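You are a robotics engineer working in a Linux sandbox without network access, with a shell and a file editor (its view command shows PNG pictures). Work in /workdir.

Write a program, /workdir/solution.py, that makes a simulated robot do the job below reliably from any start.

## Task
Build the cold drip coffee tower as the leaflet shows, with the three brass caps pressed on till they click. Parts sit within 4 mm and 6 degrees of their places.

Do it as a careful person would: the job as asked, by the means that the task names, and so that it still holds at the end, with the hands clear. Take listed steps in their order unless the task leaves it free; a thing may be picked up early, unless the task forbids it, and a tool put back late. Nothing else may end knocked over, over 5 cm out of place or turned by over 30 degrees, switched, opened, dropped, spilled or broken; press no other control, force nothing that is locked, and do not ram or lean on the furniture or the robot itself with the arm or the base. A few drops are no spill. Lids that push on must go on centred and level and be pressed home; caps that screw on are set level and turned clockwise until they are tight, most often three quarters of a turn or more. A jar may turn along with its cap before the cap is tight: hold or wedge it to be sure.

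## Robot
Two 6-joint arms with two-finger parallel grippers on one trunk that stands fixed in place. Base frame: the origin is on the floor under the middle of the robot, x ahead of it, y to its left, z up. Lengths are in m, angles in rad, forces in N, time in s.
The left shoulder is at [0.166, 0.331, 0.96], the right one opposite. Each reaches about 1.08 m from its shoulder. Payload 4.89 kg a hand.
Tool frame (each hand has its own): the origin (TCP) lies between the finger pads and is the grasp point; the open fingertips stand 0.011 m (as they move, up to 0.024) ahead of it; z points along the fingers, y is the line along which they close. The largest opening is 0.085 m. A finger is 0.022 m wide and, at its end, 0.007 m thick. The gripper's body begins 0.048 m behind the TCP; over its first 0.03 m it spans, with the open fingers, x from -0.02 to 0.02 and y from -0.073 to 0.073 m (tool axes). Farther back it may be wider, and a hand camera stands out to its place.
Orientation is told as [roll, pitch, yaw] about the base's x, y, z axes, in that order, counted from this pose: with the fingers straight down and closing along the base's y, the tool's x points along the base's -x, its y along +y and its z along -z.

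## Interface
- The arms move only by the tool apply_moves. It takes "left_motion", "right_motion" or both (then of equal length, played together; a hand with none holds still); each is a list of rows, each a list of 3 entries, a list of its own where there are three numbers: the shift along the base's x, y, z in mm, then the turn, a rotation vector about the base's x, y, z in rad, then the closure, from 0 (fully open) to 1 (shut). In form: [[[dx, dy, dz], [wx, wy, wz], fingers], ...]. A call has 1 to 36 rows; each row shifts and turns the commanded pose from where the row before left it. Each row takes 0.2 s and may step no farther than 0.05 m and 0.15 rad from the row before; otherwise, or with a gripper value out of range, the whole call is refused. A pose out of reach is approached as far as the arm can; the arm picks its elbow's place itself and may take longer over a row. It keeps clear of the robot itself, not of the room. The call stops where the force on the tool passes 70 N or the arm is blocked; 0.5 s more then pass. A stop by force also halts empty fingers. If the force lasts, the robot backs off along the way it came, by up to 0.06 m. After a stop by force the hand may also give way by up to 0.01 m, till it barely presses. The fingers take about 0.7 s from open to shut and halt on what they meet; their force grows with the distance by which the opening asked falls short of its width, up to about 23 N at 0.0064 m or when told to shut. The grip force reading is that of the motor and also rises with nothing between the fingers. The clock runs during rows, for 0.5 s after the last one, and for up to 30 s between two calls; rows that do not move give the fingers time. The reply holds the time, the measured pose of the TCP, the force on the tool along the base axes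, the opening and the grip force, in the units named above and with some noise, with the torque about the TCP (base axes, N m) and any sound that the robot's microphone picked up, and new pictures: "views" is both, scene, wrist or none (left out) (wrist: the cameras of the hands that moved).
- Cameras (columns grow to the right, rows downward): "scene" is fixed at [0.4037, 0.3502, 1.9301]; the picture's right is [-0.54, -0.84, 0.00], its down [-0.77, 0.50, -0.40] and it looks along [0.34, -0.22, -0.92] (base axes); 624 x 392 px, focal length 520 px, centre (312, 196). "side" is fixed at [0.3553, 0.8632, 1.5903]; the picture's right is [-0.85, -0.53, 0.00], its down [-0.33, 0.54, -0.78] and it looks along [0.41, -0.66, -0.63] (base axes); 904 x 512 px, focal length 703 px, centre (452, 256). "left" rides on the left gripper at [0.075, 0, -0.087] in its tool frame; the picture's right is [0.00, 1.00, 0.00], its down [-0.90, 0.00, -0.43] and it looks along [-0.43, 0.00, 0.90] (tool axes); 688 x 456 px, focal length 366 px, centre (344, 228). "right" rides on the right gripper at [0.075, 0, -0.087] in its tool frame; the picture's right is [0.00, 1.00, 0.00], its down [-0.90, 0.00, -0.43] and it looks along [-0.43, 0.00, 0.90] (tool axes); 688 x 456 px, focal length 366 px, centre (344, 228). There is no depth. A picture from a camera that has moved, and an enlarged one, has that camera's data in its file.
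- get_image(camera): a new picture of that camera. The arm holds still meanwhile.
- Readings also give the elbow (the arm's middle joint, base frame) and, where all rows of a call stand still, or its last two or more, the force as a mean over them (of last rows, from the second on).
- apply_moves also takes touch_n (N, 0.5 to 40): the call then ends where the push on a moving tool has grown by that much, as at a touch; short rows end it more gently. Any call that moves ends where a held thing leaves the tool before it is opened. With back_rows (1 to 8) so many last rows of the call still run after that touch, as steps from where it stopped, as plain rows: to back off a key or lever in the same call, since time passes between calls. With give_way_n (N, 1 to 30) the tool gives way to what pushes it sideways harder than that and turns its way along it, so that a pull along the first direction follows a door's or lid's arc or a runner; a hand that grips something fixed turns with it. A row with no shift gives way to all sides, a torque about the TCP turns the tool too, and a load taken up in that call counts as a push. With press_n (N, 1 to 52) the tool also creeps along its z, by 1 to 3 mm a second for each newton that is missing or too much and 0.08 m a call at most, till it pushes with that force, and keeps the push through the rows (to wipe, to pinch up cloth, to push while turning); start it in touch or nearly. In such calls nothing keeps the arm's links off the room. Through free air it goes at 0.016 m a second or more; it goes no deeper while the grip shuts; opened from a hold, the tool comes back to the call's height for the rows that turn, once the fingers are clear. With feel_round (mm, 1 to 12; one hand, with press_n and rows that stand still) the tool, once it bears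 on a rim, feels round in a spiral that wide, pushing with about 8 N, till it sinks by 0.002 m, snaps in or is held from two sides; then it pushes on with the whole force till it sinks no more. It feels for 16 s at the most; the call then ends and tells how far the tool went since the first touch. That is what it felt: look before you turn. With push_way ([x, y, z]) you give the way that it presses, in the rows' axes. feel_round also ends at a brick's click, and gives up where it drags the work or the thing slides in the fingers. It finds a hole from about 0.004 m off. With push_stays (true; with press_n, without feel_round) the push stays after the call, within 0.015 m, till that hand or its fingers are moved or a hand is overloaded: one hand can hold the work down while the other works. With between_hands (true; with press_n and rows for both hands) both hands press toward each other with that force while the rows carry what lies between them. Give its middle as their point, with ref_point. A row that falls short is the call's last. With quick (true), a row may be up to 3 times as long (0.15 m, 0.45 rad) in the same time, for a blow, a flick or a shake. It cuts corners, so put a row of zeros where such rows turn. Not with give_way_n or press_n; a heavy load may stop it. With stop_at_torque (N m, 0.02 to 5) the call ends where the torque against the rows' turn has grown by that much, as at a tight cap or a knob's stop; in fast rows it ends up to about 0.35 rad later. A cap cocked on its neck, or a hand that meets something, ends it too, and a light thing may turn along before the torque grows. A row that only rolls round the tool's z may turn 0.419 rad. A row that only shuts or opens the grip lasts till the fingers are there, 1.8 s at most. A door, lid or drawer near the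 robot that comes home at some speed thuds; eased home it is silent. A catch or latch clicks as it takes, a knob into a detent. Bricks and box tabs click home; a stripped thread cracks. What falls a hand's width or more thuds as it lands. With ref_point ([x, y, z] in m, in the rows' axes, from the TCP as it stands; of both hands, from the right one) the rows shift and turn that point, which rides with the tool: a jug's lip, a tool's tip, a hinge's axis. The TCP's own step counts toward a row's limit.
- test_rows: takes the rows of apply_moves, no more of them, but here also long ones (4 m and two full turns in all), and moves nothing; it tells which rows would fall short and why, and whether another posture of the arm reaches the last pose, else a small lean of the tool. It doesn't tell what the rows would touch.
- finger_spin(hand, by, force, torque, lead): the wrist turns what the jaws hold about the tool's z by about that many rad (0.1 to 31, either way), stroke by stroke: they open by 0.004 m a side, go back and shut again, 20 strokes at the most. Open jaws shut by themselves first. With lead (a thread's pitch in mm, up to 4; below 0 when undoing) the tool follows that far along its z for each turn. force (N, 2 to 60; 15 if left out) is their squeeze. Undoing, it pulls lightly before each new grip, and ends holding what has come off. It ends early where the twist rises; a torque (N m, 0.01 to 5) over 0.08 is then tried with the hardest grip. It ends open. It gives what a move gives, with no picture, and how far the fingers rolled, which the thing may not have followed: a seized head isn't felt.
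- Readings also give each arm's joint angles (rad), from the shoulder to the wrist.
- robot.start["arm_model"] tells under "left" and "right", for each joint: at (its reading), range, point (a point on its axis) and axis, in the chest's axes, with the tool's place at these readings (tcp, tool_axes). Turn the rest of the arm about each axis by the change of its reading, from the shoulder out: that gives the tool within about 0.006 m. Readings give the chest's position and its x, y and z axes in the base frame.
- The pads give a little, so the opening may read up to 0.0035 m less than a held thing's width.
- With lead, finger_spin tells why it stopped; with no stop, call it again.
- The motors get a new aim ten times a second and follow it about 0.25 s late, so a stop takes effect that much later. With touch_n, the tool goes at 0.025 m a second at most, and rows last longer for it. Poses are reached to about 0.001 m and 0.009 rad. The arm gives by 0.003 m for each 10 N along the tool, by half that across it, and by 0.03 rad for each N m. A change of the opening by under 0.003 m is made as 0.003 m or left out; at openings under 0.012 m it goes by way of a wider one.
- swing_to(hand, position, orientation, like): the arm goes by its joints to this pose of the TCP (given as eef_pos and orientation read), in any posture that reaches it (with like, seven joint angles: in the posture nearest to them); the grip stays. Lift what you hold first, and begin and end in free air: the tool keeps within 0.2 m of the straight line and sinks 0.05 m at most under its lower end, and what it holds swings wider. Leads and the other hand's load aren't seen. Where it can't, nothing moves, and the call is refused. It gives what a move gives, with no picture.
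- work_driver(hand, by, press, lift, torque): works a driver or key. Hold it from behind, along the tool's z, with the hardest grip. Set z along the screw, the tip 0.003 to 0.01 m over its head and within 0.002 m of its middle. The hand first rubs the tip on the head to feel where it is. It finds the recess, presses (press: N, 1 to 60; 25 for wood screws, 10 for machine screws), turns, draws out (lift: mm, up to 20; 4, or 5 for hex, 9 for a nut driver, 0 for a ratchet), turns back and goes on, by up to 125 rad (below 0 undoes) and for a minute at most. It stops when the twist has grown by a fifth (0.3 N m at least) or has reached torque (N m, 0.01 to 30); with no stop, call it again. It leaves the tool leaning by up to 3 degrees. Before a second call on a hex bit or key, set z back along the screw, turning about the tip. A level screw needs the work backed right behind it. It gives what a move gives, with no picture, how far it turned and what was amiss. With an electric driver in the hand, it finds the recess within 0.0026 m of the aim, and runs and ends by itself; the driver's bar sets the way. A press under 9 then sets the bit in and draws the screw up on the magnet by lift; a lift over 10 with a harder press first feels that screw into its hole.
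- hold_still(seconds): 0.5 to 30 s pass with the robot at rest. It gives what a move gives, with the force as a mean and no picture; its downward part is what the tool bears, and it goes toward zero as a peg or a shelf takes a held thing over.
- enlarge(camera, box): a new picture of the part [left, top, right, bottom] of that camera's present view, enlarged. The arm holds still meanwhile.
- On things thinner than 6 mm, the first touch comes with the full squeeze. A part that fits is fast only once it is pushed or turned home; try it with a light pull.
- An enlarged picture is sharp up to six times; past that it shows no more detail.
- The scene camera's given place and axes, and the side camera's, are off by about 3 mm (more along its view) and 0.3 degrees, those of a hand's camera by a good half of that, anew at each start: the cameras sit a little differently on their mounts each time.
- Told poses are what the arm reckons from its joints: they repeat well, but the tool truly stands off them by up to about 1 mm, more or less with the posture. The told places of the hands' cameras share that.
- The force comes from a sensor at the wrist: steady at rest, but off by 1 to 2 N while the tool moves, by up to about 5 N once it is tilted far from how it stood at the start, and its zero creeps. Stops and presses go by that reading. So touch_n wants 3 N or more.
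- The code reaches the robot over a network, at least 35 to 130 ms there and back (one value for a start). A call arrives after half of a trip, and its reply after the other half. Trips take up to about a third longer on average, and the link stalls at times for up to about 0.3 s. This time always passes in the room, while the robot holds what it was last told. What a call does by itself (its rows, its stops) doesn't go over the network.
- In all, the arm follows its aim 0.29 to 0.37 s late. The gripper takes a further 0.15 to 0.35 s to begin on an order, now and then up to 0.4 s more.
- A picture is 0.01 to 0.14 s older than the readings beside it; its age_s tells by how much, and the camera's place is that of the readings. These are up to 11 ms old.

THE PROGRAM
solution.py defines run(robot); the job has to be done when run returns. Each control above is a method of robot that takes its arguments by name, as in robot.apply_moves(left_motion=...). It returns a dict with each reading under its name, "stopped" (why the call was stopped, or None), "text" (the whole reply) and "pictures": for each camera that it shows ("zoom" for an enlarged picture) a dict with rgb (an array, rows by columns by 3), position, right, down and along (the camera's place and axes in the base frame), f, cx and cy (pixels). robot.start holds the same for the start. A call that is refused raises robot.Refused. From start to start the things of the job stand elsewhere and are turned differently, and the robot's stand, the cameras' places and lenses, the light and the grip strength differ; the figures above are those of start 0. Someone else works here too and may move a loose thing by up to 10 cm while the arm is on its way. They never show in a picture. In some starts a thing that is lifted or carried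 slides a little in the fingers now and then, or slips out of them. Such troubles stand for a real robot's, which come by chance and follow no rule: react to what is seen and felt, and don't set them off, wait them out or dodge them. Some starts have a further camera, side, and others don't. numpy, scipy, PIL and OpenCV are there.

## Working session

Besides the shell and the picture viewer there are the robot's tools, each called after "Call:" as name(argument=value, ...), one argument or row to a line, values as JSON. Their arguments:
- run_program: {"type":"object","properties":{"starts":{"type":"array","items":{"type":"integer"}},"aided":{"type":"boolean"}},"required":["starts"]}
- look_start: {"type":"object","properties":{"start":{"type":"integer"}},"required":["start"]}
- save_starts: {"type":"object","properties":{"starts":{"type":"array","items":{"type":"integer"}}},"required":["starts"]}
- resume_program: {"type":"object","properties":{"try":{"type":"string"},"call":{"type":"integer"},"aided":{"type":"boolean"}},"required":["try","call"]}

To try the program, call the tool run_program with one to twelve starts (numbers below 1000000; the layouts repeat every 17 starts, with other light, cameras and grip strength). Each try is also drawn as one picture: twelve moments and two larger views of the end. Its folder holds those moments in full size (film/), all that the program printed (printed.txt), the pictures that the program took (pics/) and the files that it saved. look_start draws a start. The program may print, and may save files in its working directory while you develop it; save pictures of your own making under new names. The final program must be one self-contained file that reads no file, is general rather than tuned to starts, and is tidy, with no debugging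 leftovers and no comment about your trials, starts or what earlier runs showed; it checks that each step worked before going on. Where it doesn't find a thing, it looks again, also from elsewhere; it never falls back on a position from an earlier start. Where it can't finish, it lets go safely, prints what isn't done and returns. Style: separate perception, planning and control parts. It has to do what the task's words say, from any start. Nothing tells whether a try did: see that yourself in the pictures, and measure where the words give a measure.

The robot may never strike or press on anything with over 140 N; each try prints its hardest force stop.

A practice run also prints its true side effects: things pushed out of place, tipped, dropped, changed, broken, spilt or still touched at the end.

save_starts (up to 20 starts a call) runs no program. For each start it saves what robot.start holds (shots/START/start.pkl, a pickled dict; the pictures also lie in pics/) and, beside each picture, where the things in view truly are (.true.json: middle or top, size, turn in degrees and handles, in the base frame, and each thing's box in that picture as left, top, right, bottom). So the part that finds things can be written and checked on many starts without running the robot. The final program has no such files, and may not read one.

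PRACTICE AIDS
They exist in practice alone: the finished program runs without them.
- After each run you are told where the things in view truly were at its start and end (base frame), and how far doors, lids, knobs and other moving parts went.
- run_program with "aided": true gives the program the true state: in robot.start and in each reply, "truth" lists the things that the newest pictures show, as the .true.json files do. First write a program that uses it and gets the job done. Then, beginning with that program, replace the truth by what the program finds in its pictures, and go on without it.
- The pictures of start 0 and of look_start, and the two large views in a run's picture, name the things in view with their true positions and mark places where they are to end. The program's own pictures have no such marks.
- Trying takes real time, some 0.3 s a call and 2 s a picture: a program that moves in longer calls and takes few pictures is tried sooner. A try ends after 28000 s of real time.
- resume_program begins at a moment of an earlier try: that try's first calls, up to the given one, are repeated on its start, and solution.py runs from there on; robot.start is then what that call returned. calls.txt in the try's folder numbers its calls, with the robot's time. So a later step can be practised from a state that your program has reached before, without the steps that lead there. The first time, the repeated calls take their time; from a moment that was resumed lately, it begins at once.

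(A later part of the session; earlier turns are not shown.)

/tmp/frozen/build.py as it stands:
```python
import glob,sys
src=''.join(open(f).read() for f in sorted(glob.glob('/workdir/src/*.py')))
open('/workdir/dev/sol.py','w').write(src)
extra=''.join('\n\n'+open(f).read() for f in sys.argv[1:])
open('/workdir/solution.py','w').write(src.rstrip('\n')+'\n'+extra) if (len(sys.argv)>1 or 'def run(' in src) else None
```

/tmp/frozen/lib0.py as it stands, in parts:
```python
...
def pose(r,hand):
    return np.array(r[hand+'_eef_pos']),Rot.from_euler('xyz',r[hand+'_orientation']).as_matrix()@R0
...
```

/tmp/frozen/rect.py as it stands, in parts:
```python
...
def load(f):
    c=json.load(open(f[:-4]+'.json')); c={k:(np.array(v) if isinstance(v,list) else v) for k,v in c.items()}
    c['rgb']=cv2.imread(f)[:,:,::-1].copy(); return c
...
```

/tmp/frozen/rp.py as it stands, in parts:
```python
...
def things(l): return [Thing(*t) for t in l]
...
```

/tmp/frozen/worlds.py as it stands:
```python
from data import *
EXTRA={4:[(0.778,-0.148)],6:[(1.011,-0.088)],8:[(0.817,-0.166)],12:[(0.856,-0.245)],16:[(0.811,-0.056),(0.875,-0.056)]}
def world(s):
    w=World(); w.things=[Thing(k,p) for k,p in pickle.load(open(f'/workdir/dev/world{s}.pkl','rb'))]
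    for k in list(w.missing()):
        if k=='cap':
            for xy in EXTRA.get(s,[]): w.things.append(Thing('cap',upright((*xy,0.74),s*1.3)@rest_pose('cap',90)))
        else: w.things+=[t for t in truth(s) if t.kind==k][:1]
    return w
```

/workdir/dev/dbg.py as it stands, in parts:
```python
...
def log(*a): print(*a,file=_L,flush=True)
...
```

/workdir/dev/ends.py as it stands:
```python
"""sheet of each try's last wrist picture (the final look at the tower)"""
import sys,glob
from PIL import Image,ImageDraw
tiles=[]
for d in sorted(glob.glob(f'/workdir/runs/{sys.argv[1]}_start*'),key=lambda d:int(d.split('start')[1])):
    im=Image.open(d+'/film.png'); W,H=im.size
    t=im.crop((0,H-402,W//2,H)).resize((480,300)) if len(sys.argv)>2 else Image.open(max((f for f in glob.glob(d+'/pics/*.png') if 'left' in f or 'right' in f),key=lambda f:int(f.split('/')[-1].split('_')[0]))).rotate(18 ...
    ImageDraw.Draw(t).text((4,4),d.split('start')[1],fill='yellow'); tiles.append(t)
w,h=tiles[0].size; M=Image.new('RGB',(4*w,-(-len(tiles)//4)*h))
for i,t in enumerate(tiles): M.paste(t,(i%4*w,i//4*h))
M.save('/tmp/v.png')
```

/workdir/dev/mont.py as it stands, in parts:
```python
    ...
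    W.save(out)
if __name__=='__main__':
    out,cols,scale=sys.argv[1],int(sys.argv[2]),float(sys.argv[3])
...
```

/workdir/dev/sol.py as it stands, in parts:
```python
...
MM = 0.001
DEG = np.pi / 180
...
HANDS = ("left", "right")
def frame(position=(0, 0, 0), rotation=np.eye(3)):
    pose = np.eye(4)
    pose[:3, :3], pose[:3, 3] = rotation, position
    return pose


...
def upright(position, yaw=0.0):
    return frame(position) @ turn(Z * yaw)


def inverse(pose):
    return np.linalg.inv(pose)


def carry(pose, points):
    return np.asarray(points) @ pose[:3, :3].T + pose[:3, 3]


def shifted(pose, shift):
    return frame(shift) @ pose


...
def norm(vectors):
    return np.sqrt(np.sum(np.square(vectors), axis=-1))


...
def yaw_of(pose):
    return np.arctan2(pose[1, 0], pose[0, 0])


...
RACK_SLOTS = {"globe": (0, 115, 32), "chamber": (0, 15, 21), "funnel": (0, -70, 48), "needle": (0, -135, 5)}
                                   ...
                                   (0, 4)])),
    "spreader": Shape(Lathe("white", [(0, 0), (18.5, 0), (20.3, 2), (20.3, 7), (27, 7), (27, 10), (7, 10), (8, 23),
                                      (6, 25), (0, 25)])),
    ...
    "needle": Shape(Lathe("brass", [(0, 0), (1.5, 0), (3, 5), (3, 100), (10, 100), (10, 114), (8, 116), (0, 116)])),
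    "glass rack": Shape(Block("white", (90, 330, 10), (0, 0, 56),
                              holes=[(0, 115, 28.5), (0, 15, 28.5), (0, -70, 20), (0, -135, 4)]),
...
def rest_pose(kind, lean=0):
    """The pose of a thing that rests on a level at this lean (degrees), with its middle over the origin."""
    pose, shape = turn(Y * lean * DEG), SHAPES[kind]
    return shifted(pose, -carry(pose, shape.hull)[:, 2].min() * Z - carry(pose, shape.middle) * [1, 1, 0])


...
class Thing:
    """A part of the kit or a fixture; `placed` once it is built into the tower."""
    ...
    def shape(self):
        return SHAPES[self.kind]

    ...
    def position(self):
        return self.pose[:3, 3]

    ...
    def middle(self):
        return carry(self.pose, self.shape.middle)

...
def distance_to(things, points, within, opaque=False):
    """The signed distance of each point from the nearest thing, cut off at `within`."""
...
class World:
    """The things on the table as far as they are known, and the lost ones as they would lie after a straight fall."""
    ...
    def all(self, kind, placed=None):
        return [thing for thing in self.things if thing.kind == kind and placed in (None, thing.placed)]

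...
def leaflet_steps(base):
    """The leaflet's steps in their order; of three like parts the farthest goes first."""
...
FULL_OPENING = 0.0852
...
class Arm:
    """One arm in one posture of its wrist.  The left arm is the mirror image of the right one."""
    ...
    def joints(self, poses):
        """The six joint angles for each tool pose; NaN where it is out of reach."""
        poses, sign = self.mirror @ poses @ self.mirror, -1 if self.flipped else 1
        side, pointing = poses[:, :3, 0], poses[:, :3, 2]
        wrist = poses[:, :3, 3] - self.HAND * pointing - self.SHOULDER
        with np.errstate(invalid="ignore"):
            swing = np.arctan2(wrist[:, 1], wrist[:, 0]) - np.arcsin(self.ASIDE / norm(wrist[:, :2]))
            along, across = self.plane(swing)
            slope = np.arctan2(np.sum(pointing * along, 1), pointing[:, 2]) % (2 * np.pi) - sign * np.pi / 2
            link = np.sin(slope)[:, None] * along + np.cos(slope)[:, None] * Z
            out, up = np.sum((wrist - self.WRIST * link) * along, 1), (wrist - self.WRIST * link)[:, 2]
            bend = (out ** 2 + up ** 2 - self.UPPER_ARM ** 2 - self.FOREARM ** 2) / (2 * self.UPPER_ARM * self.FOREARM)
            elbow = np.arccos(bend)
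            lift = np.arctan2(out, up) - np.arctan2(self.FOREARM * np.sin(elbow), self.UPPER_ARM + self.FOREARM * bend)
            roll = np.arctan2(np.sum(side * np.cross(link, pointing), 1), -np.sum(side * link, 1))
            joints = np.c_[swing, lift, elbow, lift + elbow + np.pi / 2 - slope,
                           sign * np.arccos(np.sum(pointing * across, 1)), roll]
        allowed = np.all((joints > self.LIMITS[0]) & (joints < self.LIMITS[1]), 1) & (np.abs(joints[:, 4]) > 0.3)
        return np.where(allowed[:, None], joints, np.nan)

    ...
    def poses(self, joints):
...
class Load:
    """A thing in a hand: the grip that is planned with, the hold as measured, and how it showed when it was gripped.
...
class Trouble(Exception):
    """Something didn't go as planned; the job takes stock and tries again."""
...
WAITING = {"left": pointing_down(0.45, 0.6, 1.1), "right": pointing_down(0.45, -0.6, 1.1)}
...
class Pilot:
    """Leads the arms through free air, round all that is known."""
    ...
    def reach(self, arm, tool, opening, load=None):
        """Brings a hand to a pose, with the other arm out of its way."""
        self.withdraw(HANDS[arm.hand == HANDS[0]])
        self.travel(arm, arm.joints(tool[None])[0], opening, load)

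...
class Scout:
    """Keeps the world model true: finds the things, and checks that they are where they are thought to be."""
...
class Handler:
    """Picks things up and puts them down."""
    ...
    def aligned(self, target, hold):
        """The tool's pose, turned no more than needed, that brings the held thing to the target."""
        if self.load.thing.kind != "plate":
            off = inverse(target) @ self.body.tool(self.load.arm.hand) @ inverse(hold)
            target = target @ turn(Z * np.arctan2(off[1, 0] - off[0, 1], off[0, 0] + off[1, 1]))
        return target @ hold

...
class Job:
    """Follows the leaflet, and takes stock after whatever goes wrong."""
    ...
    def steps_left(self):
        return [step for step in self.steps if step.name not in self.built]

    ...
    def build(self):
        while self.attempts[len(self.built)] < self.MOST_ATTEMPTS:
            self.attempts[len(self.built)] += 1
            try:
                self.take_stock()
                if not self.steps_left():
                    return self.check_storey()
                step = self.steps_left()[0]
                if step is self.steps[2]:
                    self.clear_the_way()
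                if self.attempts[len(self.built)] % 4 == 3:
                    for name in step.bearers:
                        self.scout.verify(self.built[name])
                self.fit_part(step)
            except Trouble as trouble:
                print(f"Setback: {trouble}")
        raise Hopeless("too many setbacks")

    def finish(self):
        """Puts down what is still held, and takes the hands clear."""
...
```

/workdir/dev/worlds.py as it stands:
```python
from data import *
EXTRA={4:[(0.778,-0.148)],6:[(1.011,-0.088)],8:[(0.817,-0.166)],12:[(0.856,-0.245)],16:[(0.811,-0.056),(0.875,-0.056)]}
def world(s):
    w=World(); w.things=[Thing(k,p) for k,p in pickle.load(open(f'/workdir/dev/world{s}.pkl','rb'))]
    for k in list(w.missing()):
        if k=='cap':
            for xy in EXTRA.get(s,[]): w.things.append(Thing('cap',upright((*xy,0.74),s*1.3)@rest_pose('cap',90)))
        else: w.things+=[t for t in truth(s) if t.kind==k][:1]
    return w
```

```bash
cd /workdir; cat > /tmp/l2.py <<'E'
"""rehearsal of the job's planning on made-up layouts"""
import sys,time,io,contextlib; sys.path.insert(0,'/workdir/dev')
from worlds import *
import sol
np.set_printoptions(precision=3,suppress=True,linewidth=220)
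LOOSE=('carafe','sieve','spreader','stopper','cap','chamber')
def made_up(seed):
    R=np.random.default_rng(seed); w=world(int(R.choice([0,1,2,3,7,10]))); y0=w.all('glass rack')[0].position[1]
    fixed=[t for t in w.things if t.kind not in LOOSE+('base',)]
    def gap(t,o): return min(distance_to(o,carry(t.pose,t.shape.skin),.2).min(),.2) if o else .2
    while True:
        b=Thing('base',upright((R.uniform(.79,.93),y0+R.uniform(.29,.34),.74),(R.choice([0,-90,-90,180,90])+R.uniform(-16,16))*DEG))
        if gap(b,[t for t in fixed if t.kind!='leaflet'])>6*MM and gap(b,w.all('leaflet'))>2*MM: break
    out=fixed+[b]; rack=w.all('glass rack')[0]; kinds=['carafe','sieve','spreader','stopper','cap','cap','cap']
    if R.random()<.65: kinds.insert(0,'chamber')
    else: out.append(Thing('chamber',rack.pose@frame(np.array(RACK_SLOTS['chamber'])*MM)))
    for k in kinds:
        while True:
            x=R.uniform(.64,1.1)
            if x>.9 and R.random()<.5: continue
            t=Thing(k,upright((x,y0+R.uniform(-.2,.42),.74),R.uniform(0,6.3))@rest_pose(k,{'cap':90,'chamber':75}.get(k,0)))
            P=carry(t.pose,t.shape.skin); Q=carry(inverse(rack.pose),P)
            if P[:,0].min()<.605 or np.any((abs(Q[:,0])<.063)&(abs(Q[:,1])<.169)): continue
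            if gap(t,[o for o in out if o is not rack])>19*MM and all(norm((t.middle-o.middle)[:2])>.1 for o in (b,)): break
        out.append(t)
    return out
class Fake:
    def __init__(s): s.j={h:Arm(h).joints(WAITING[h][None])[0] for h in HANDS}; s.o=dict.fromkeys(HANDS,FULL_OPENING); s.sounds=[]; s.slipped=False
    def joints(s,h): return s.j[h]
    def arm(s,h): return Arm(h,bool(s.j[h][4]<0))
    def tool(s,h): return s.arm(h).poses(s.j[h][None])[0]
    def opening(s,h): return s.o[h]
    def set_fingers(s,h,o): s.o[h]=o
    def travel(s,arm,corners,pace): s.j[arm.hand]=corners[-1]
    def swing(s,arm): s.j[arm.hand]=arm.threshold
    def move(s,h,p,pace=1):
        j=s.arm(h).joints(p[None])[0]
        if np.isnan(j[0]): raise Trouble('out of reach')
        s.j[h]=j
    def look(s,h): return True,s.tool(h)
    def stand(s,*a,**k): pass
def rehearse(things,log):
    J=Job.__new__(Job); J.body,J.world=Fake(),World(things); J.pilot=Pilot(J.body,J.world); J.scout=Scout(J.pilot); H=J.handler=Handler(J.scout); B=J.body
    J.built,J.steps={},leaflet_steps(Thing('base',np.eye(4))); J.clicked,J.pressings,J.attempts=set(),Counter(),Counter(); J.MOST_ATTEMPTS=4
    J.scout.verify=lambda *a,**k:None
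    def recover(lost): J.world.lost.remove(lost); J.world.things.append(lost)
    J.scout.recover=recover
    def take(t,tr):
        a=tr.pick; J.pilot.reach(tr.arm,shifted(a.tool,a.empty_way),a.opening); B.move(tr.arm.hand,a.tool); B.o[tr.arm.hand]=tr.grip.width
        t.pose=a.tool@a.meant; H.load=Load(t,tr.arm,tr.grip,inverse(a.meant),1,np.zeros(3))
        if a.leeway or tr.cost>7: log.append('%s%s %.1f'%(t.kind,'*'*bool(a.leeway),tr.cost))
        return True
    H.take=take; H.inspect_load=lambda:None; H.press_home=lambda:True
    def insert(aim,depth):
        T=H.target; B.move(H.load.arm.hand,H.aligned(T,H.load.hold)); return T
    seat=H.seat
    def seat2(T,*a): H.target=T; return seat(T,*a)
    H.insert,H.seat=insert,seat2
    buf=io.StringIO()
    with contextlib.redirect_stdout(buf):
        try: J.build(); ok='ok'
        except Hopeless as e:
            st=J.steps_left()[0]; y0=J.world.all('glass rack')[0].position[1]
            ok='FAIL '+st.name+str([t.middle[:2]-[0,y0] for t in J.world.things+J.world.lost if t.kind==st.kind and not t.placed])
        J.finish()
    return ok,sorted(set(buf.getvalue().replace('Setback: ','').splitlines()))
if __name__=='__main__':
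    for seed in eval(sys.argv[1]):
        T=made_up(seed); b=[t for t in T if t.kind=='base'][0]; log=[]; t0=time.time()
        try: r=rehearse(T,log)
        except Exception as e:
            import traceback; r=('CRASH',traceback.format_exc(limit=-3))
        print(seed,b.position[:2],round(yaw_of(b.pose)/DEG),'%.0fs'%(time.time()-t0),*r,log,flush=True)
E
OMP_NUM_THREADS=1 nohup python /tmp/l2.py "range(0,200,2)" > /tmp/l2_0.txt 2>&1 &
OMP_NUM_THREADS=1 nohup python /tmp/l2.py "range(1,200,2)" > /tmp/l2_1.txt 2>&1 &
sleep 200; cat /tmp/l2_?.txt
```

```text
0 [0.828 0.013] 165 57s FAIL stopper[array([1.091, 0.203])] ['no way to get at the stopper'] []
2 [0.832 0.052] -103 26s ok [] []
4 [ 0.875 -0.071] 170 34s ok [] []
6 [ 0.838 -0.023] -94 32s FAIL cap 1[array([1.094, 0.276])] ['no way to get at the cap'] []
8 [ 0.912 -0.07 ] -94 37s FAIL upper plate[array([0.75, 0.55])] ['out of reach'] []
1 [ 0.834 -0.021] -93 61s ok ['out of reach'] ['cap* 7.7']
3 [ 0.823 -0.05 ] 3 48s ok [] []
5 [ 0.903 -0.064] 83 42s ok [] []
7 [0.832 0.055] 100 30s FAIL cap 2[array([1.09 , 0.175])] ['no way to get at the cap'] []
```

```bash
cd /workdir; pkill -f l2.py; python - <<'E'
s=open('/tmp/l2.py').read()
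s=s.replace("H.inspect_load=lambda:None;","H.inspect_load=lambda:setattr(H.load.thing,'pose',B.tool(H.load.arm.hand)@inverse(H.load.hold));")
s=s.replace("            if gap(t,[o for o in out if o is not rack])","            lf=w.all('leaflet')[0]; F=carry(lf.pose,lf.shape.box)[:,:2]\n            if np.any(np.all((P[:,:2]>F.min(0)-.018)&(P[:,:2]<F.max(0)+.018),1)): continue\n            if gap(t,[o for o in out if o is not rack])")
open('/tmp/l2.py','w').write(s)
E
python - <<'E'
import sys; sys.path.insert(0,'/workdir/dev')
from worlds import *
lf=world(6).all('leaflet')[0]; print(carry(lf.pose,lf.shape.box).round(3))
E
OMP_NUM_THREADS=1 nohup python /tmp/l2.py "range(0,200,2)" > /tmp/l2_0.txt 2>&1 &
OMP_NUM_THREADS=1 nohup python /tmp/l2.py "range(1,200,2)" > /tmp/l2_1.txt 2>&1 &
rm -rf /tmp/src_033; cp -r src /tmp/src_033
```

```text
[[ 1.041 -0.33   0.74 ]
 [ 1.038 -0.33   0.742]
 [ 1.041  0.09   0.74 ]
 [ 1.038  0.09   0.742]
 [ 1.181 -0.331  1.002]
 [ 1.177 -0.33   1.004]
 [ 1.181  0.089  1.002]
 [ 1.177  0.09   1.004]]
```

Call:
run_program(
  starts=[73,74,75,76,77,78,79,80,81,82,83,84],
)

```text
start 73: the program ran to its end; ended at 938 s after 376 calls; force stops 0; side effects: none; picture: runs/033_start73/film.png
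truly, at the start (base frame, m): tower base middle [0.88, 0.05, 0.757], turned -82.0 degrees; long post middle [0.775, 0.49, 0.831], turned -90.0 degrees; short post middle [0.775, 0.43, 0.816], turned -90.0 degrees; long post middle [0.835, 0.49, 0.831], turned -90.0 degrees; short post middle [0.835, 0.43, 0.816], turned -90.0 degrees; long post middle [0.895, 0.49, 0.831], turned -90.0 degrees; short post middle [0.895, 0.43, 0.816], turned -90.0 degrees; tower plate middle [0.75, 0.27, 0.771], turned -90.0 degrees; tower plate middle [0.96, 0.27, 0.771], turned 90.0 degrees; carafe middle [0.833, -0.134, 0.781], turned 49.0 degrees; drip funnel middle [0.95, -0.35, 0.808], turned -90.0 degrees; coffee chamber middle [0.95, -0.265, 0.801], turned -90.0 degrees; filter sieve middle [0.828, -0.258, 0.771], turned -88.0 degrees; drip spreader middle [1.024, -0.397, 0.752], turned 41.0 degrees; water globe middle [0.95, -0.165, 0.833], turned -90.0 degrees; globe stopper middle [0.684, -0.248, 0.749], turned -7.0 degrees
truly, at the end (base frame, m): tower base middle [0.88, 0.05, 0.757], turned -82.0 degrees; long post middle [0.952, 0.061, 0.841], turned -126.0 degrees; short post middle [0.952, 0.061, 0.973], turned -119.0 degrees; long post middle [0.824, -0.028, 0.841], turned -80.0 degrees; short post middle [0.824, -0.028, 0.973], turned -125.0 degrees; long post middle [0.804, 0.11, 0.841], turned -75.0 degrees; short post middle [0.804, 0.111, 0.973], turned -120.0 degrees; tower plate middle [0.88, 0.051, 0.901], turned -82.0 degrees; tower plate middle [0.88, 0.05, 1.018], turned -82.0 degrees; carafe middle [0.879, 0.051, 0.801], turned 63.0 degrees; drip funnel middle [0.879, 0.05, 0.836], turned -9.0 degrees; coffee chamber middle [0.881, 0.051, 0.902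], turned -100.0 degrees; filter sieve middle [0.881, 0.051, 0.923], turned -68.0 degrees; drip spreader middle [0.881, 0.052, 0.959], turned 86.0 degrees; water globe middle [0.88, 0.051, 1.051], turned -75.0 degrees; globe stopper middle [0.879, 0.052, 1.113], turned 23.0 degrees
built 19 t=938

start 74: the program ran to its end; ended at 966 s after 377 calls; force stops 0; side effects: none; picture: runs/033_start74/film.png
truly, at the start (base frame, m): tower base middle [0.849, -0.039, 0.757], turned -83.0 degrees; long post middle [0.775, 0.44, 0.831], turned -90.0 degrees; short post middle [0.775, 0.38, 0.816], turned -90.0 degrees; long post middle [0.835, 0.44, 0.831], turned -90.0 degrees; short post middle [0.835, 0.38, 0.816], turned -90.0 degrees; long post middle [0.895, 0.44, 0.831], turned -90.0 degrees; short post middle [0.895, 0.38, 0.816], turned -90.0 degrees; tower plate middle [0.75, 0.22, 0.771], turned -90.0 degrees; tower plate middle [0.96, 0.22, 0.771], turned 90.0 degrees; carafe middle [0.858, -0.518, 0.781], turned 77.0 degrees; drip funnel middle [0.95, -0.4, 0.808], turned -90.0 degrees; coffee chamber middle [0.85, -0.402, 0.78], turned 24.0 degrees; filter sieve middle [0.752, -0.277, 0.771], turned -79.0 degrees; drip spreader middle [0.652, -0.226, 0.752], turned -166.0 degrees; water globe middle [0.95, -0.215, 0.833], turned -90.0 degrees; globe stopper middle [0.722, -0.386, 0.749], turned -155.0 degrees
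truly, at the end (base frame, m): tower base middle [0.849, -0.039, 0.757], turned -83.0 degrees; long post middle [0.922, -0.03, 0.841], turned -125.0 degrees; short post middle [0.921, -0.03, 0.973], turned -126.0 degrees; long post middle [0.792, -0.117, 0.841], turned -90.0 degrees; short post middle [0.792, -0.117, 0.973], turned -120.0 degrees; long post middle [0.775, 0.022, 0.841], turned -80.0 degrees; short post middle [0.774, 0.022, 0.973], turned -111.0 degrees; tower plate middle [0.849, -0.039, 0.901], turned -83.0 degrees; tower plate middle [0.849, -0.039, 1.018], turned -83.0 degrees; carafe middle [0.849, -0.039, 0.801], turned 106.0 degrees; drip funnel middle [0.849, -0.038, 0.836], turned -46.0 degrees; coffee chamber middle [0.849, -0.039, 0.902], turned 54.0 degrees; filter sieve middle [0.849, -0.039, 0.923], turned -64.0 degrees; drip spreader middle [0.849, -0.039, 0.959], turned -151.0 degrees; water globe middle [0.85, -0.038, 1.051], turned -75.0 degrees; globe stopper middle [0.85, -0.038, 1.113], turned -124.0 degrees
built 19 t=966

start 75: the program ran to its end; ended at 912 s after 368 calls; force stops 0; side effects: none; picture: runs/033_start75/film.png
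truly, at the start (base frame, m): tower base middle [0.873, -0.066, 0.757], turned -75.0 degrees; long post middle [0.775, 0.39, 0.831], turned -90.0 degrees; short post middle [0.775, 0.33, 0.816], turned -90.0 degrees; long post middle [0.835, 0.39, 0.831], turned -90.0 degrees; short post middle [0.835, 0.33, 0.816], turned -90.0 degrees; long post middle [0.895, 0.39, 0.831], turned -90.0 degrees; short post middle [0.895, 0.33, 0.816], turned -90.0 degrees; tower plate middle [0.75, 0.17, 0.771], turned -90.0 degrees; tower plate middle [0.96, 0.17, 0.771], turned 90.0 degrees; carafe middle [0.839, -0.286, 0.781], turned -114.0 degrees; drip funnel middle [0.95, -0.45, 0.808], turned -90.0 degrees; coffee chamber middle [1.07, -0.444, 0.78], turned 18.0 degrees; filter sieve middle [0.831, -0.475, 0.771], turned 170.0 degrees; drip spreader middle [0.837, -0.57, 0.752], turned 34.0 degrees; water globe middle [0.95, -0.265, 0.833], turned -90.0 degrees; globe stopper middle [0.633, -0.366, 0.749], turned -141.0 degrees
truly, at the end (base frame, m): tower base middle [0.873, -0.066, 0.757], turned -75.0 degrees; long post middle [0.944, -0.047, 0.841], turned -135.0 degrees; short post middle [0.944, -0.047, 0.973], turned -116.0 degrees; long post middle [0.829, -0.151, 0.841], turned -89.0 degrees; short post middle [0.828, -0.151, 0.973], turned -120.0 degrees; long post middle [0.791, -0.016, 0.841], turned -76.0 degrees; short post middle [0.791, -0.016, 0.973], turned -109.0 degrees; tower plate middle [0.874, -0.065, 0.901], turned -75.0 degrees; tower plate middle [0.874, -0.066, 1.018], turned -75.0 degrees; carafe middle [0.874, -0.066, 0.801], turned -99.0 degrees; drip funnel middle [0.874, -0.066, 0.836], turned -46.0 degrees; coffee chamber middle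 [0.874, -0.065, 0.902], turned 48.0 degrees; filter sieve middle [0.874, -0.065, 0.923], turned -159.0 degrees; drip spreader middle [0.874, -0.064, 0.959], turned 65.0 degrees; water globe middle [0.874, -0.066, 1.051], turned -74.0 degrees; globe stopper middle [0.874, -0.065, 1.113], turned -107.0 degrees
built 19 t=912

start 76: the program ran to its end; ended at 911 s after 363 calls; force stops 0; side effects: none; picture: runs/033_start76/film.png
truly, at the start (base frame, m): tower base middle [0.858, 0.055, 0.757], turned -97.0 degrees; long post middle [0.775, 0.49, 0.831], turned -90.0 degrees; short post middle [0.775, 0.43, 0.816], turned -90.0 degrees; long post middle [0.835, 0.49, 0.831], turned -90.0 degrees; short post middle [0.835, 0.43, 0.816], turned -90.0 degrees; long post middle [0.895, 0.49, 0.831], turned -90.0 degrees; short post middle [0.895, 0.43, 0.816], turned -90.0 degrees; tower plate middle [0.75, 0.27, 0.771], turned -90.0 degrees; tower plate middle [0.96, 0.27, 0.771], turned 90.0 degrees; carafe middle [0.806, -0.237, 0.781], turned -65.0 degrees; drip funnel middle [0.95, -0.35, 0.808], turned -90.0 degrees; coffee chamber middle [0.95, -0.265, 0.801], turned -90.0 degrees; filter sieve middle [0.931, -0.478, 0.771], turned -131.0 degrees; drip spreader middle [0.682, -0.307, 0.752], turned 56.0 degrees; water globe middle [0.95, -0.165, 0.833], turned -90.0 degrees; globe stopper middle [0.827, -0.364, 0.749], turned 142.0 degrees
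truly, at the end (base frame, m): tower base middle [0.858, 0.055, 0.757], turned -97.0 degrees; long post middle [0.931, 0.047, 0.841], turned -120.0 degrees; short post middle [0.931, 0.047, 0.973], turned -120.0 degrees; long post middle [0.801, 0.132, 0.841], turned -68.0 degrees; short post middle [0.801, 0.132, 0.973], turned -116.0 degrees; long post middle [0.785, -0.007, 0.841], turned -78.0 degrees; short post middle [0.785, -0.007, 0.973], turned -124.0 degrees; tower plate middle [0.858, 0.055, 0.901], turned -96.0 degrees; tower plate middle [0.858, 0.055, 1.018], turned -97.0 degrees; carafe middle [0.859, 0.056, 0.801], turned -45.0 degrees; drip funnel middle [0.859, 0.055, 0.836], turned -35.0 degrees; coffee chamber middle [0.858, 0.055, 0.902], turned -100.0 degrees; filter sieve middle [0.858, 0.055, 0.923], turned 175.0 degrees; drip spreader middle [0.858, 0.055, 0.959], turned 85.0 degrees; water globe middle [0.859, 0.055, 1.051], turned -65.0 degrees; globe stopper middle [0.859, 0.054, 1.113], turned 171.0 degrees
built 19 t=911

start 77: the program ran to its end; ended at 950 s after 374 calls; force stops 0; side effects: none; picture: runs/033_start77/film.png
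truly, at the start (base frame, m): tower base middle [0.886, 0.029, 0.757], turned -155.0 degrees; long post middle [0.775, 0.49, 0.831], turned -90.0 degrees; short post middle [0.775, 0.43, 0.816], turned -90.0 degrees; long post middle [0.835, 0.49, 0.831], turned -90.0 degrees; short post middle [0.835, 0.43, 0.816], turned -90.0 degrees; long post middle [0.895, 0.49, 0.831], turned -90.0 degrees; short post middle [0.895, 0.43, 0.816], turned -90.0 degrees; tower plate middle [0.75, 0.27, 0.771], turned -90.0 degrees; tower plate middle [0.96, 0.27, 0.771], turned 90.0 degrees; carafe middle [0.67, 0.036, 0.781], turned 99.0 degrees; drip funnel middle [0.95, -0.35, 0.808], turned -90.0 degrees; coffee chamber middle [1.098, -0.43, 0.78], turned 31.0 degrees; filter sieve middle [0.809, -0.39, 0.771], turned -45.0 degrees; drip spreader middle [0.747, -0.163, 0.752], turned 124.0 degrees; water globe middle [0.95, -0.165, 0.833], turned -90.0 degrees; globe stopper middle [0.71, -0.322, 0.749], turned 151.0 degrees
truly, at the end (base frame, m): tower base middle [0.886, 0.029, 0.757], turned -155.0 degrees; long post middle [0.922, 0.119, 0.841], turned -100.0 degrees; short post middle [0.921, 0.118, 0.973], turned -115.0 degrees; long post middle [0.917, -0.037, 0.841], turned -45.0 degrees; short post middle [0.917, -0.037, 0.973], turned -125.0 degrees; long post middle [0.795, 0.059, 0.841], turned -75.0 degrees; short post middle [0.795, 0.059, 0.973], turned -121.0 degrees; tower plate middle [0.886, 0.028, 0.901], turned -155.0 degrees; tower plate middle [0.886, 0.029, 1.018], turned -155.0 degrees; carafe middle [0.886, 0.03, 0.801], turned 89.0 degrees; drip funnel middle [0.886, 0.031, 0.836], turned -40.0 degrees; coffee chamber middle [0.887, 0.029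, 0.902], turned 35.0 degrees; filter sieve middle [0.887, 0.029, 0.923], turned -11.0 degrees; drip spreader middle [0.888, 0.029, 0.959], turned 138.0 degrees; water globe middle [0.886, 0.028, 1.051], turned -80.0 degrees; globe stopper middle [0.886, 0.027, 1.113], turned -179.0 degrees
built 19 t=950

start 78: the program ran to its end; ended at 954 s after 375 calls; force stops 0; side effects: none; picture: runs/033_start78/film.png
truly, at the start (base frame, m): tower base middle [0.833, 0.019, 0.757], turned -90.0 degrees; long post middle [0.775, 0.49, 0.831], turned -90.0 degrees; short post middle [0.775, 0.43, 0.816], turned -90.0 degrees; long post middle [0.835, 0.49, 0.831], turned -90.0 degrees; short post middle [0.835, 0.43, 0.816], turned -90.0 degrees; long post middle [0.895, 0.49, 0.831], turned -90.0 degrees; short post middle [0.895, 0.43, 0.816], turned -90.0 degrees; tower plate middle [0.75, 0.27, 0.771], turned -90.0 degrees; tower plate middle [0.96, 0.27, 0.771], turned 90.0 degrees; carafe middle [0.787, -0.236, 0.781], turned 168.0 degrees; drip funnel middle [0.95, -0.35, 0.808], turned -90.0 degrees; coffee chamber middle [0.675, -0.239, 0.78], turned -6.0 degrees; filter sieve middle [0.782, -0.386, 0.771], turned 93.0 degrees; drip spreader middle [0.687, -0.376, 0.752], turned 137.0 degrees; water globe middle [0.95, -0.165, 0.833], turned -90.0 degrees; globe stopper middle [0.674, -0.048, 0.749], turned -47.0 degrees
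truly, at the end (base frame, m): tower base middle [0.833, 0.019, 0.757], turned -90.0 degrees; long post middle [0.905, 0.019, 0.841], turned -120.0 degrees; short post middle [0.905, 0.019, 0.973], turned -119.0 degrees; long post middle [0.767, 0.089, 0.841], turned -74.0 degrees; short post middle [0.767, 0.089, 0.973], turned -120.0 degrees; long post middle [0.767, -0.051, 0.841], turned -83.0 degrees; short post middle [0.766, -0.051, 0.973], turned -127.0 degrees; tower plate middle [0.833, 0.019, 0.901], turned -90.0 degrees; tower plate middle [0.833, 0.019, 1.018], turned -90.0 degrees; carafe middle [0.833, 0.02, 0.801], turned -172.0 degrees; drip funnel middle [0.834, 0.02, 0.836], turned -40.0 degrees; coffee chamber middle [0.833, 0.019, 0.902], turned 19.0 degrees; filter sieve middle [0.833, 0.019, 0.923], turned 127.0 degrees; drip spreader middle [0.833, 0.019, 0.959], turned 172.0 degrees; water globe middle [0.833, 0.019, 1.051], turned -85.0 degrees; globe stopper middle [0.833, 0.019, 1.114], turned -36.0 degrees
Setback: the cap isn't between the fingers
built 19 t=954

start 79: the program ran to its end; ended at 1044 s after 411 calls; force stops 0; side effects: none; picture: runs/033_start79/film.png
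truly, at the start (base frame, m): tower base middle [0.835, 0.035, 0.757], turned -165.0 degrees; long post middle [0.775, 0.49, 0.831], turned -90.0 degrees; short post middle [0.775, 0.43, 0.816], turned -90.0 degrees; long post middle [0.835, 0.49, 0.831], turned -90.0 degrees; short post middle [0.835, 0.43, 0.816], turned -90.0 degrees; long post middle [0.895, 0.49, 0.831], turned -90.0 degrees; short post middle [0.895, 0.43, 0.816], turned -90.0 degrees; tower plate middle [0.75, 0.27, 0.771], turned -90.0 degrees; tower plate middle [0.96, 0.27, 0.771], turned 90.0 degrees; carafe middle [0.786, -0.153, 0.781], turned 160.0 degrees; drip funnel middle [0.95, -0.35, 0.808], turned -90.0 degrees; coffee chamber middle [0.681, -0.296, 0.78], turned -25.0 degrees; filter sieve middle [0.797, -0.32, 0.771], turned -89.0 degrees; drip spreader middle [0.848, -0.438, 0.752], turned 130.0 degrees; water globe middle [0.95, -0.165, 0.833], turned -90.0 degrees; globe stopper middle [0.713, -0.444, 0.749], turned -169.0 degrees
truly, at the end (base frame, m): tower base middle [0.835, 0.035, 0.757], turned -165.0 degrees; long post middle [0.886, 0.116, 0.841], turned -100.0 degrees; short post middle [0.886, 0.116, 0.973], turned -115.0 degrees; long post middle [0.853, -0.036, 0.841], turned -125.0 degrees; short post middle [0.852, -0.036, 0.973], turned -125.0 degrees; long post middle [0.75, 0.081, 0.841], turned -75.0 degrees; short post middle [0.75, 0.081, 0.973], turned -120.0 degrees; tower plate middle [0.835, 0.035, 0.901], turned -165.0 degrees; tower plate middle [0.834, 0.035, 1.018], turned -165.0 degrees; carafe middle [0.836, 0.035, 0.801], turned 175.0 degrees; drip funnel middle [0.836, 0.035, 0.836], turned -40.0 degrees; coffee chamber middle [0.834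, 0.036, 0.902], turned -6.0 degrees; filter sieve middle [0.833, 0.037, 0.923], turned -69.0 degrees; drip spreader middle [0.833, 0.037, 0.959], turned 166.0 degrees; water globe middle [0.834, 0.036, 1.051], turned -85.0 degrees; globe stopper middle [0.834, 0.035, 1.113], turned -130.0 degrees
Setback: the sieve isn't between the fingers
built 19 t=1044

start 80: the program ran to its end; ended at 1124 s after 423 calls; force stops 0; side effects: none; picture: runs/033_start80/film.png
truly, at the start (base frame, m): tower base middle [0.86, 0.021, 0.757], turned -85.0 degrees; long post middle [0.775, 0.49, 0.831], turned -90.0 degrees; short post middle [0.775, 0.43, 0.816], turned -90.0 degrees; long post middle [0.835, 0.49, 0.831], turned -90.0 degrees; short post middle [0.835, 0.43, 0.816], turned -90.0 degrees; long post middle [0.895, 0.49, 0.831], turned -90.0 degrees; short post middle [0.895, 0.43, 0.816], turned -90.0 degrees; tower plate middle [0.75, 0.27, 0.771], turned -90.0 degrees; tower plate middle [0.96, 0.27, 0.771], turned 90.0 degrees; carafe middle [0.69, -0.272, 0.781], turned -18.0 degrees; drip funnel middle [0.95, -0.35, 0.808], turned -90.0 degrees; coffee chamber middle [0.95, -0.265, 0.801], turned -90.0 degrees; filter sieve middle [0.874, -0.448, 0.771], turned 157.0 degrees; drip spreader middle [0.78, -0.146, 0.752], turned 88.0 degrees; water globe middle [0.95, -0.165, 0.833], turned -90.0 degrees; globe stopper middle [0.667, -0.088, 0.749], turned 45.0 degrees
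truly, at the end (base frame, m): tower base middle [0.86, 0.021, 0.757], turned -85.0 degrees; long post middle [0.933, 0.028, 0.841], turned -120.0 degrees; short post middle [0.933, 0.028, 0.973], turned -120.0 degrees; long post middle [0.801, -0.054, 0.841], turned -85.0 degrees; short post middle [0.801, -0.054, 0.973], turned -130.0 degrees; long post middle [0.788, 0.085, 0.841], turned -75.0 degrees; short post middle [0.788, 0.085, 0.973], turned -119.0 degrees; tower plate middle [0.861, 0.022, 0.901], turned -85.0 degrees; tower plate middle [0.861, 0.021, 1.018], turned -85.0 degrees; carafe middle [0.862, 0.021, 0.801], turned 2.0 degrees; drip funnel middle [0.862, 0.021, 0.836], turned -40.0 degrees; coffee chamber middle [0.862, 0.022, 0.902], turned -100.0 degrees; filter sieve middle [0.862, 0.022, 0.923], turned -178.0 degrees; drip spreader middle [0.863, 0.023, 0.959], turned 93.0 degrees; water globe middle [0.861, 0.021, 1.051], turned -85.0 degrees; globe stopper middle [0.862, 0.022, 1.113], turned 50.0 degrees
built 19 t=1124

start 81: the program ran to its end; ended at 1036 s after 394 calls; force stops 0; side effects: none; picture: runs/033_start81/film.png
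truly, at the start (base frame, m): tower base middle [0.795, -0.021, 0.757], turned -178.0 degrees; long post middle [0.775, 0.44, 0.831], turned -90.0 degrees; short post middle [0.775, 0.38, 0.816], turned -90.0 degrees; long post middle [0.835, 0.44, 0.831], turned -90.0 degrees; short post middle [0.835, 0.38, 0.816], turned -90.0 degrees; long post middle [0.895, 0.44, 0.831], turned -90.0 degrees; short post middle [0.895, 0.38, 0.816], turned -90.0 degrees; tower plate middle [0.75, 0.22, 0.771], turned -90.0 degrees; tower plate middle [0.96, 0.22, 0.771], turned 90.0 degrees; carafe middle [0.793, -0.194, 0.781], turned 92.0 degrees; drip funnel middle [0.95, -0.4, 0.808], turned -90.0 degrees; coffee chamber middle [0.852, -0.352, 0.78], turned 15.0 degrees; filter sieve middle [0.815, -0.45, 0.771], turned -74.0 degrees; drip spreader middle [0.726, -0.314, 0.752], turned -67.0 degrees; water globe middle [0.95, -0.215, 0.833], turned -90.0 degrees; globe stopper middle [1.039, -0.462, 0.749], turned -4.0 degrees
truly, at the end (base frame, m): tower base middle [0.795, -0.021, 0.757], turned -178.0 degrees; long post middle [0.864, 0.047, 0.841], turned -105.0 degrees; short post middle [0.864, 0.047, 0.973], turned -121.0 degrees; long post middle [0.797, -0.094, 0.841], turned -59.0 degrees; short post middle [0.797, -0.094, 0.973], turned -115.0 degrees; long post middle [0.723, 0.043, 0.841], turned -79.0 degrees; short post middle [0.722, 0.043, 0.973], turned -110.0 degrees; tower plate middle [0.795, -0.02, 0.901], turned -179.0 degrees; tower plate middle [0.795, -0.021, 1.018], turned -179.0 degrees; carafe middle [0.795, -0.02, 0.801], turned 102.0 degrees; drip funnel middle [0.795, -0.02, 0.836], turned -41.0 degrees; coffee chamber middle [0.795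, -0.019, 0.902], turned 34.0 degrees; filter sieve middle [0.795, -0.019, 0.923], turned -38.0 degrees; drip spreader middle [0.795, -0.019, 0.959], turned -47.0 degrees; water globe middle [0.794, -0.021, 1.051], turned -70.0 degrees; globe stopper middle [0.794, -0.021, 1.113], turned 35.0 degrees
Setback: the left hand didn't arrive (stopped in row 5 (left hand): the held thing left the tool; the commanded pose is now the measured one)
built 19 t=1036

start 82: the program ran to its end; ended at 959 s after 384 calls; force stops 0; side effects: none; picture: runs/033_start82/film.png
truly, at the start (base frame, m): tower base middle [0.868, 0.044, 0.757], turned -100.0 degrees; long post middle [0.775, 0.49, 0.831], turned -90.0 degrees; short post middle [0.775, 0.43, 0.816], turned -90.0 degrees; long post middle [0.835, 0.49, 0.831], turned -90.0 degrees; short post middle [0.835, 0.43, 0.816], turned -90.0 degrees; long post middle [0.895, 0.49, 0.831], turned -90.0 degrees; short post middle [0.895, 0.43, 0.816], turned -90.0 degrees; tower plate middle [0.75, 0.27, 0.771], turned -90.0 degrees; tower plate middle [0.96, 0.27, 0.771], turned 90.0 degrees; carafe middle [0.68, 0.036, 0.781], turned -172.0 degrees; drip funnel middle [0.95, -0.35, 0.808], turned -90.0 degrees; coffee chamber middle [0.95, -0.265, 0.801], turned -90.0 degrees; filter sieve middle [0.689, -0.112, 0.771], turned 110.0 degrees; drip spreader middle [0.844, -0.203, 0.752], turned 21.0 degrees; water globe middle [0.95, -0.165, 0.833], turned -90.0 degrees; globe stopper middle [0.692, -0.228, 0.749], turned -117.0 degrees
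truly, at the end (base frame, m): tower base middle [0.868, 0.044, 0.757], turned -100.0 degrees; long post middle [0.94, 0.031, 0.841], turned -125.0 degrees; short post middle [0.939, 0.031, 0.973], turned -120.0 degrees; long post middle [0.815, 0.125, 0.841], turned -70.0 degrees; short post middle [0.815, 0.125, 0.973], turned -115.0 degrees; long post middle [0.79, -0.014, 0.841], turned -80.0 degrees; short post middle [0.79, -0.014, 0.973], turned -125.0 degrees; tower plate middle [0.867, 0.044, 0.901], turned -100.0 degrees; tower plate middle [0.867, 0.044, 1.018], turned -100.0 degrees; carafe middle [0.868, 0.045, 0.801], turned -173.0 degrees; drip funnel middle [0.868, 0.046, 0.836], turned -35.0 degrees; coffee chamber middle [0.867, 0.044, 0.902], turned -100.0 degrees; filter sieve middle [0.867, 0.044, 0.923], turned 77.0 degrees; drip spreader middle [0.867, 0.044, 0.959], turned 41.0 degrees; water globe middle [0.867, 0.045, 1.051], turned -80.0 degrees; globe stopper middle [0.867, 0.045, 1.113], turned -107.0 degrees
Setback: the sieve isn't between the fingers
built 19 t=959

start 83: the program ran to its end; ended at 1225 s after 469 calls; force stops 0; side effects: none; picture: runs/033_start83/film.png
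truly, at the start (base frame, m): tower base middle [0.924, 0.055, 0.757], turned -1.0 degrees; long post middle [0.775, 0.49, 0.831], turned -90.0 degrees; short post middle [0.775, 0.43, 0.816], turned -90.0 degrees; long post middle [0.835, 0.49, 0.831], turned -90.0 degrees; short post middle [0.835, 0.43, 0.816], turned -90.0 degrees; long post middle [0.895, 0.49, 0.831], turned -90.0 degrees; short post middle [0.895, 0.43, 0.816], turned -90.0 degrees; tower plate middle [0.75, 0.27, 0.771], turned -90.0 degrees; tower plate middle [0.96, 0.27, 0.771], turned 90.0 degrees; carafe middle [0.728, 0.101, 0.781], turned -91.0 degrees; drip funnel middle [0.95, -0.35, 0.808], turned -90.0 degrees; coffee chamber middle [0.95, -0.265, 0.801], turned -90.0 degrees; filter sieve middle [0.79, -0.178, 0.771], turned 179.0 degrees; drip spreader middle [0.669, -0.101, 0.752], turned 155.0 degrees; water globe middle [0.95, -0.165, 0.833], turned -90.0 degrees; globe stopper middle [0.75, -0.266, 0.749], turned 42.0 degrees
truly, at the end (base frame, m): tower base middle [0.924, 0.055, 0.757], turned -1.0 degrees; long post middle [0.992, -0.013, 0.841], turned -104.0 degrees; short post middle [0.992, -0.013, 0.973], turned -130.0 degrees; long post middle [0.925, 0.128, 0.841], turned -67.0 degrees; short post middle [0.925, 0.127, 0.973], turned -111.0 degrees; long post middle [0.852, -0.011, 0.841], turned -80.0 degrees; short post middle [0.852, -0.011, 0.973], turned -125.0 degrees; tower plate middle [0.924, 0.054, 0.901], turned -1.0 degrees; tower plate middle [0.923, 0.054, 1.018], turned -1.0 degrees; carafe middle [0.924, 0.055, 0.801], turned -91.0 degrees; drip funnel middle [0.924, 0.054, 0.836], turned 5.0 degrees; coffee chamber middle [0.925, 0.054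, 0.902], turned -95.0 degrees; filter sieve middle [0.925, 0.053, 0.923], turned -166.0 degrees; drip spreader middle [0.926, 0.053, 0.959], turned 170.0 degrees; water globe middle [0.924, 0.054, 1.051], turned 45.0 degrees; globe stopper middle [0.925, 0.053, 1.113], turned 54.0 degrees
Setback: the plate can't be put there as it is held
Setback: the plate can't be put there as it is held
Setback: the globe isn't in its place
built 19 t=1225

start 84: the program ran to its end; ended at 1034 s after 419 calls; force stops 0; side effects: none; picture: runs/033_start84/film.png
truly, at the start (base frame, m): tower base middle [0.86, 0.095, 0.757], turned -101.0 degrees; long post middle [0.775, 0.54, 0.831], turned -90.0 degrees; short post middle [0.775, 0.48, 0.816], turned -90.0 degrees; long post middle [0.835, 0.54, 0.831], turned -90.0 degrees; short post middle [0.835, 0.48, 0.816], turned -90.0 degrees; long post middle [0.895, 0.54, 0.831], turned -90.0 degrees; short post middle [0.895, 0.48, 0.816], turned -90.0 degrees; tower plate middle [0.75, 0.32, 0.771], turned -90.0 degrees; tower plate middle [0.96, 0.32, 0.771], turned 90.0 degrees; carafe middle [0.648, -0.169, 0.781], turned -179.0 degrees; drip funnel middle [0.95, -0.3, 0.808], turned -90.0 degrees; coffee chamber middle [0.816, -0.283, 0.78], turned -2.0 degrees; filter sieve middle [0.67, -0.029, 0.771], turned 130.0 degrees; drip spreader middle [0.878, -0.399, 0.752], turned -22.0 degrees; water globe middle [0.95, -0.115, 0.833], turned -90.0 degrees; globe stopper middle [1.071, -0.302, 0.749], turned 10.0 degrees
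truly, at the end (base frame, m): tower base middle [0.86, 0.095, 0.757], turned -101.0 degrees; long post middle [0.932, 0.081, 0.841], turned -120.0 degrees; short post middle [0.931, 0.081, 0.973], turned -120.0 degrees; long post middle [0.809, 0.176, 0.841], turned -70.0 degrees; short post middle [0.809, 0.176, 0.973], turned -115.0 degrees; long post middle [0.781, 0.04, 0.841], turned -80.0 degrees; short post middle [0.781, 0.04, 0.973], turned -125.0 degrees; tower plate middle [0.86, 0.095, 0.901], turned -102.0 degrees; tower plate middle [0.859, 0.096, 1.018], turned -101.0 degrees; carafe middle [0.859, 0.096, 0.801], turned -164.0 degrees; drip funnel middle [0.86, 0.095, 0.836], turned -36.0 degrees; coffee chamber middle [0.861, 0.095, 0.902], turned 23.0 degrees; filter sieve middle [0.861, 0.095, 0.923], turned 146.0 degrees; drip spreader middle [0.861, 0.094, 0.959], turned 6.0 degrees; water globe middle [0.86, 0.095, 1.051], turned 120.0 degrees; globe stopper middle [0.859, 0.095, 1.113], turned -179.0 degrees
built 19 t=1034
```

```bash
cd /workdir && ls runs | tail -30 && for d in runs/033_*; do echo -n "$d snaps: "; grep -c -i snap $d/log.txt; done; pgrep -af l2.py; wc -l /tmp/l2_0.txt /tmp/l2_1.txt; grep -h -E "FAIL|CRASH" /tmp/l2_0.txt /tmp/l2_1.txt | head -30
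```

```text
028_start58
028_start59
028_start60
029_start51
030_start59
031_start51
032_start61
032_start62
032_start63
032_start64
032_start65
032_start66
032_start67
032_start68
032_start69
032_start70
032_start71
032_start72
033_start73
033_start74
033_start75
033_start76
033_start77
033_start78
033_start79
033_start80
033_start81
033_start82
033_start83
033_start84
runs/033_start73 snaps: 3
runs/033_start74 snaps: 3
runs/033_start75 snaps: 3
runs/033_start76 snaps: 3
runs/033_start77 snaps: 3
runs/033_start78 snaps: 3
runs/033_start79 snaps: 3
runs/033_start80 snaps: 3
runs/033_start81 snaps: 3
runs/033_start82 snaps: 3
runs/033_start83 snaps: 3
runs/033_start84 snaps: 3
  40 /tmp/l2_0.txt
  36 /tmp/l2_1.txt
  76 total
68 [ 0.909 -0.008] -86 27s FAIL upper plate[array([0.75 , 0.552])] [] []
63 [ 0.929 -0.032] -90 30s FAIL upper plate[array([0.75 , 0.552])] [] []
```

```bash
cd /workdir && python dev/ends.py 033; wc -l src/*.py; cat dev/build.py
```

```text
   103 src/a_geometry.py
   384 src/b_shapes.py
   137 src/c_robot_model.py
   301 src/d_perception.py
   355 src/e_finding.py
   346 src/e_hunting.py
   514 src/f_planning.py
   173 src/g_control.py
   513 src/h_job.py
  2826 total
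import glob,sys
src='\n\n\n'.join(open(f).read().strip('\n') for f in sorted(glob.glob('/workdir/src/*.py')))+'\n'
open('/workdir/dev/sol.py','w').write(src)
extra=''.join('\n\n'+open(f).read() for f in sys.argv[1:])
open('/workdir/solution.py','w').write(src+extra)
```

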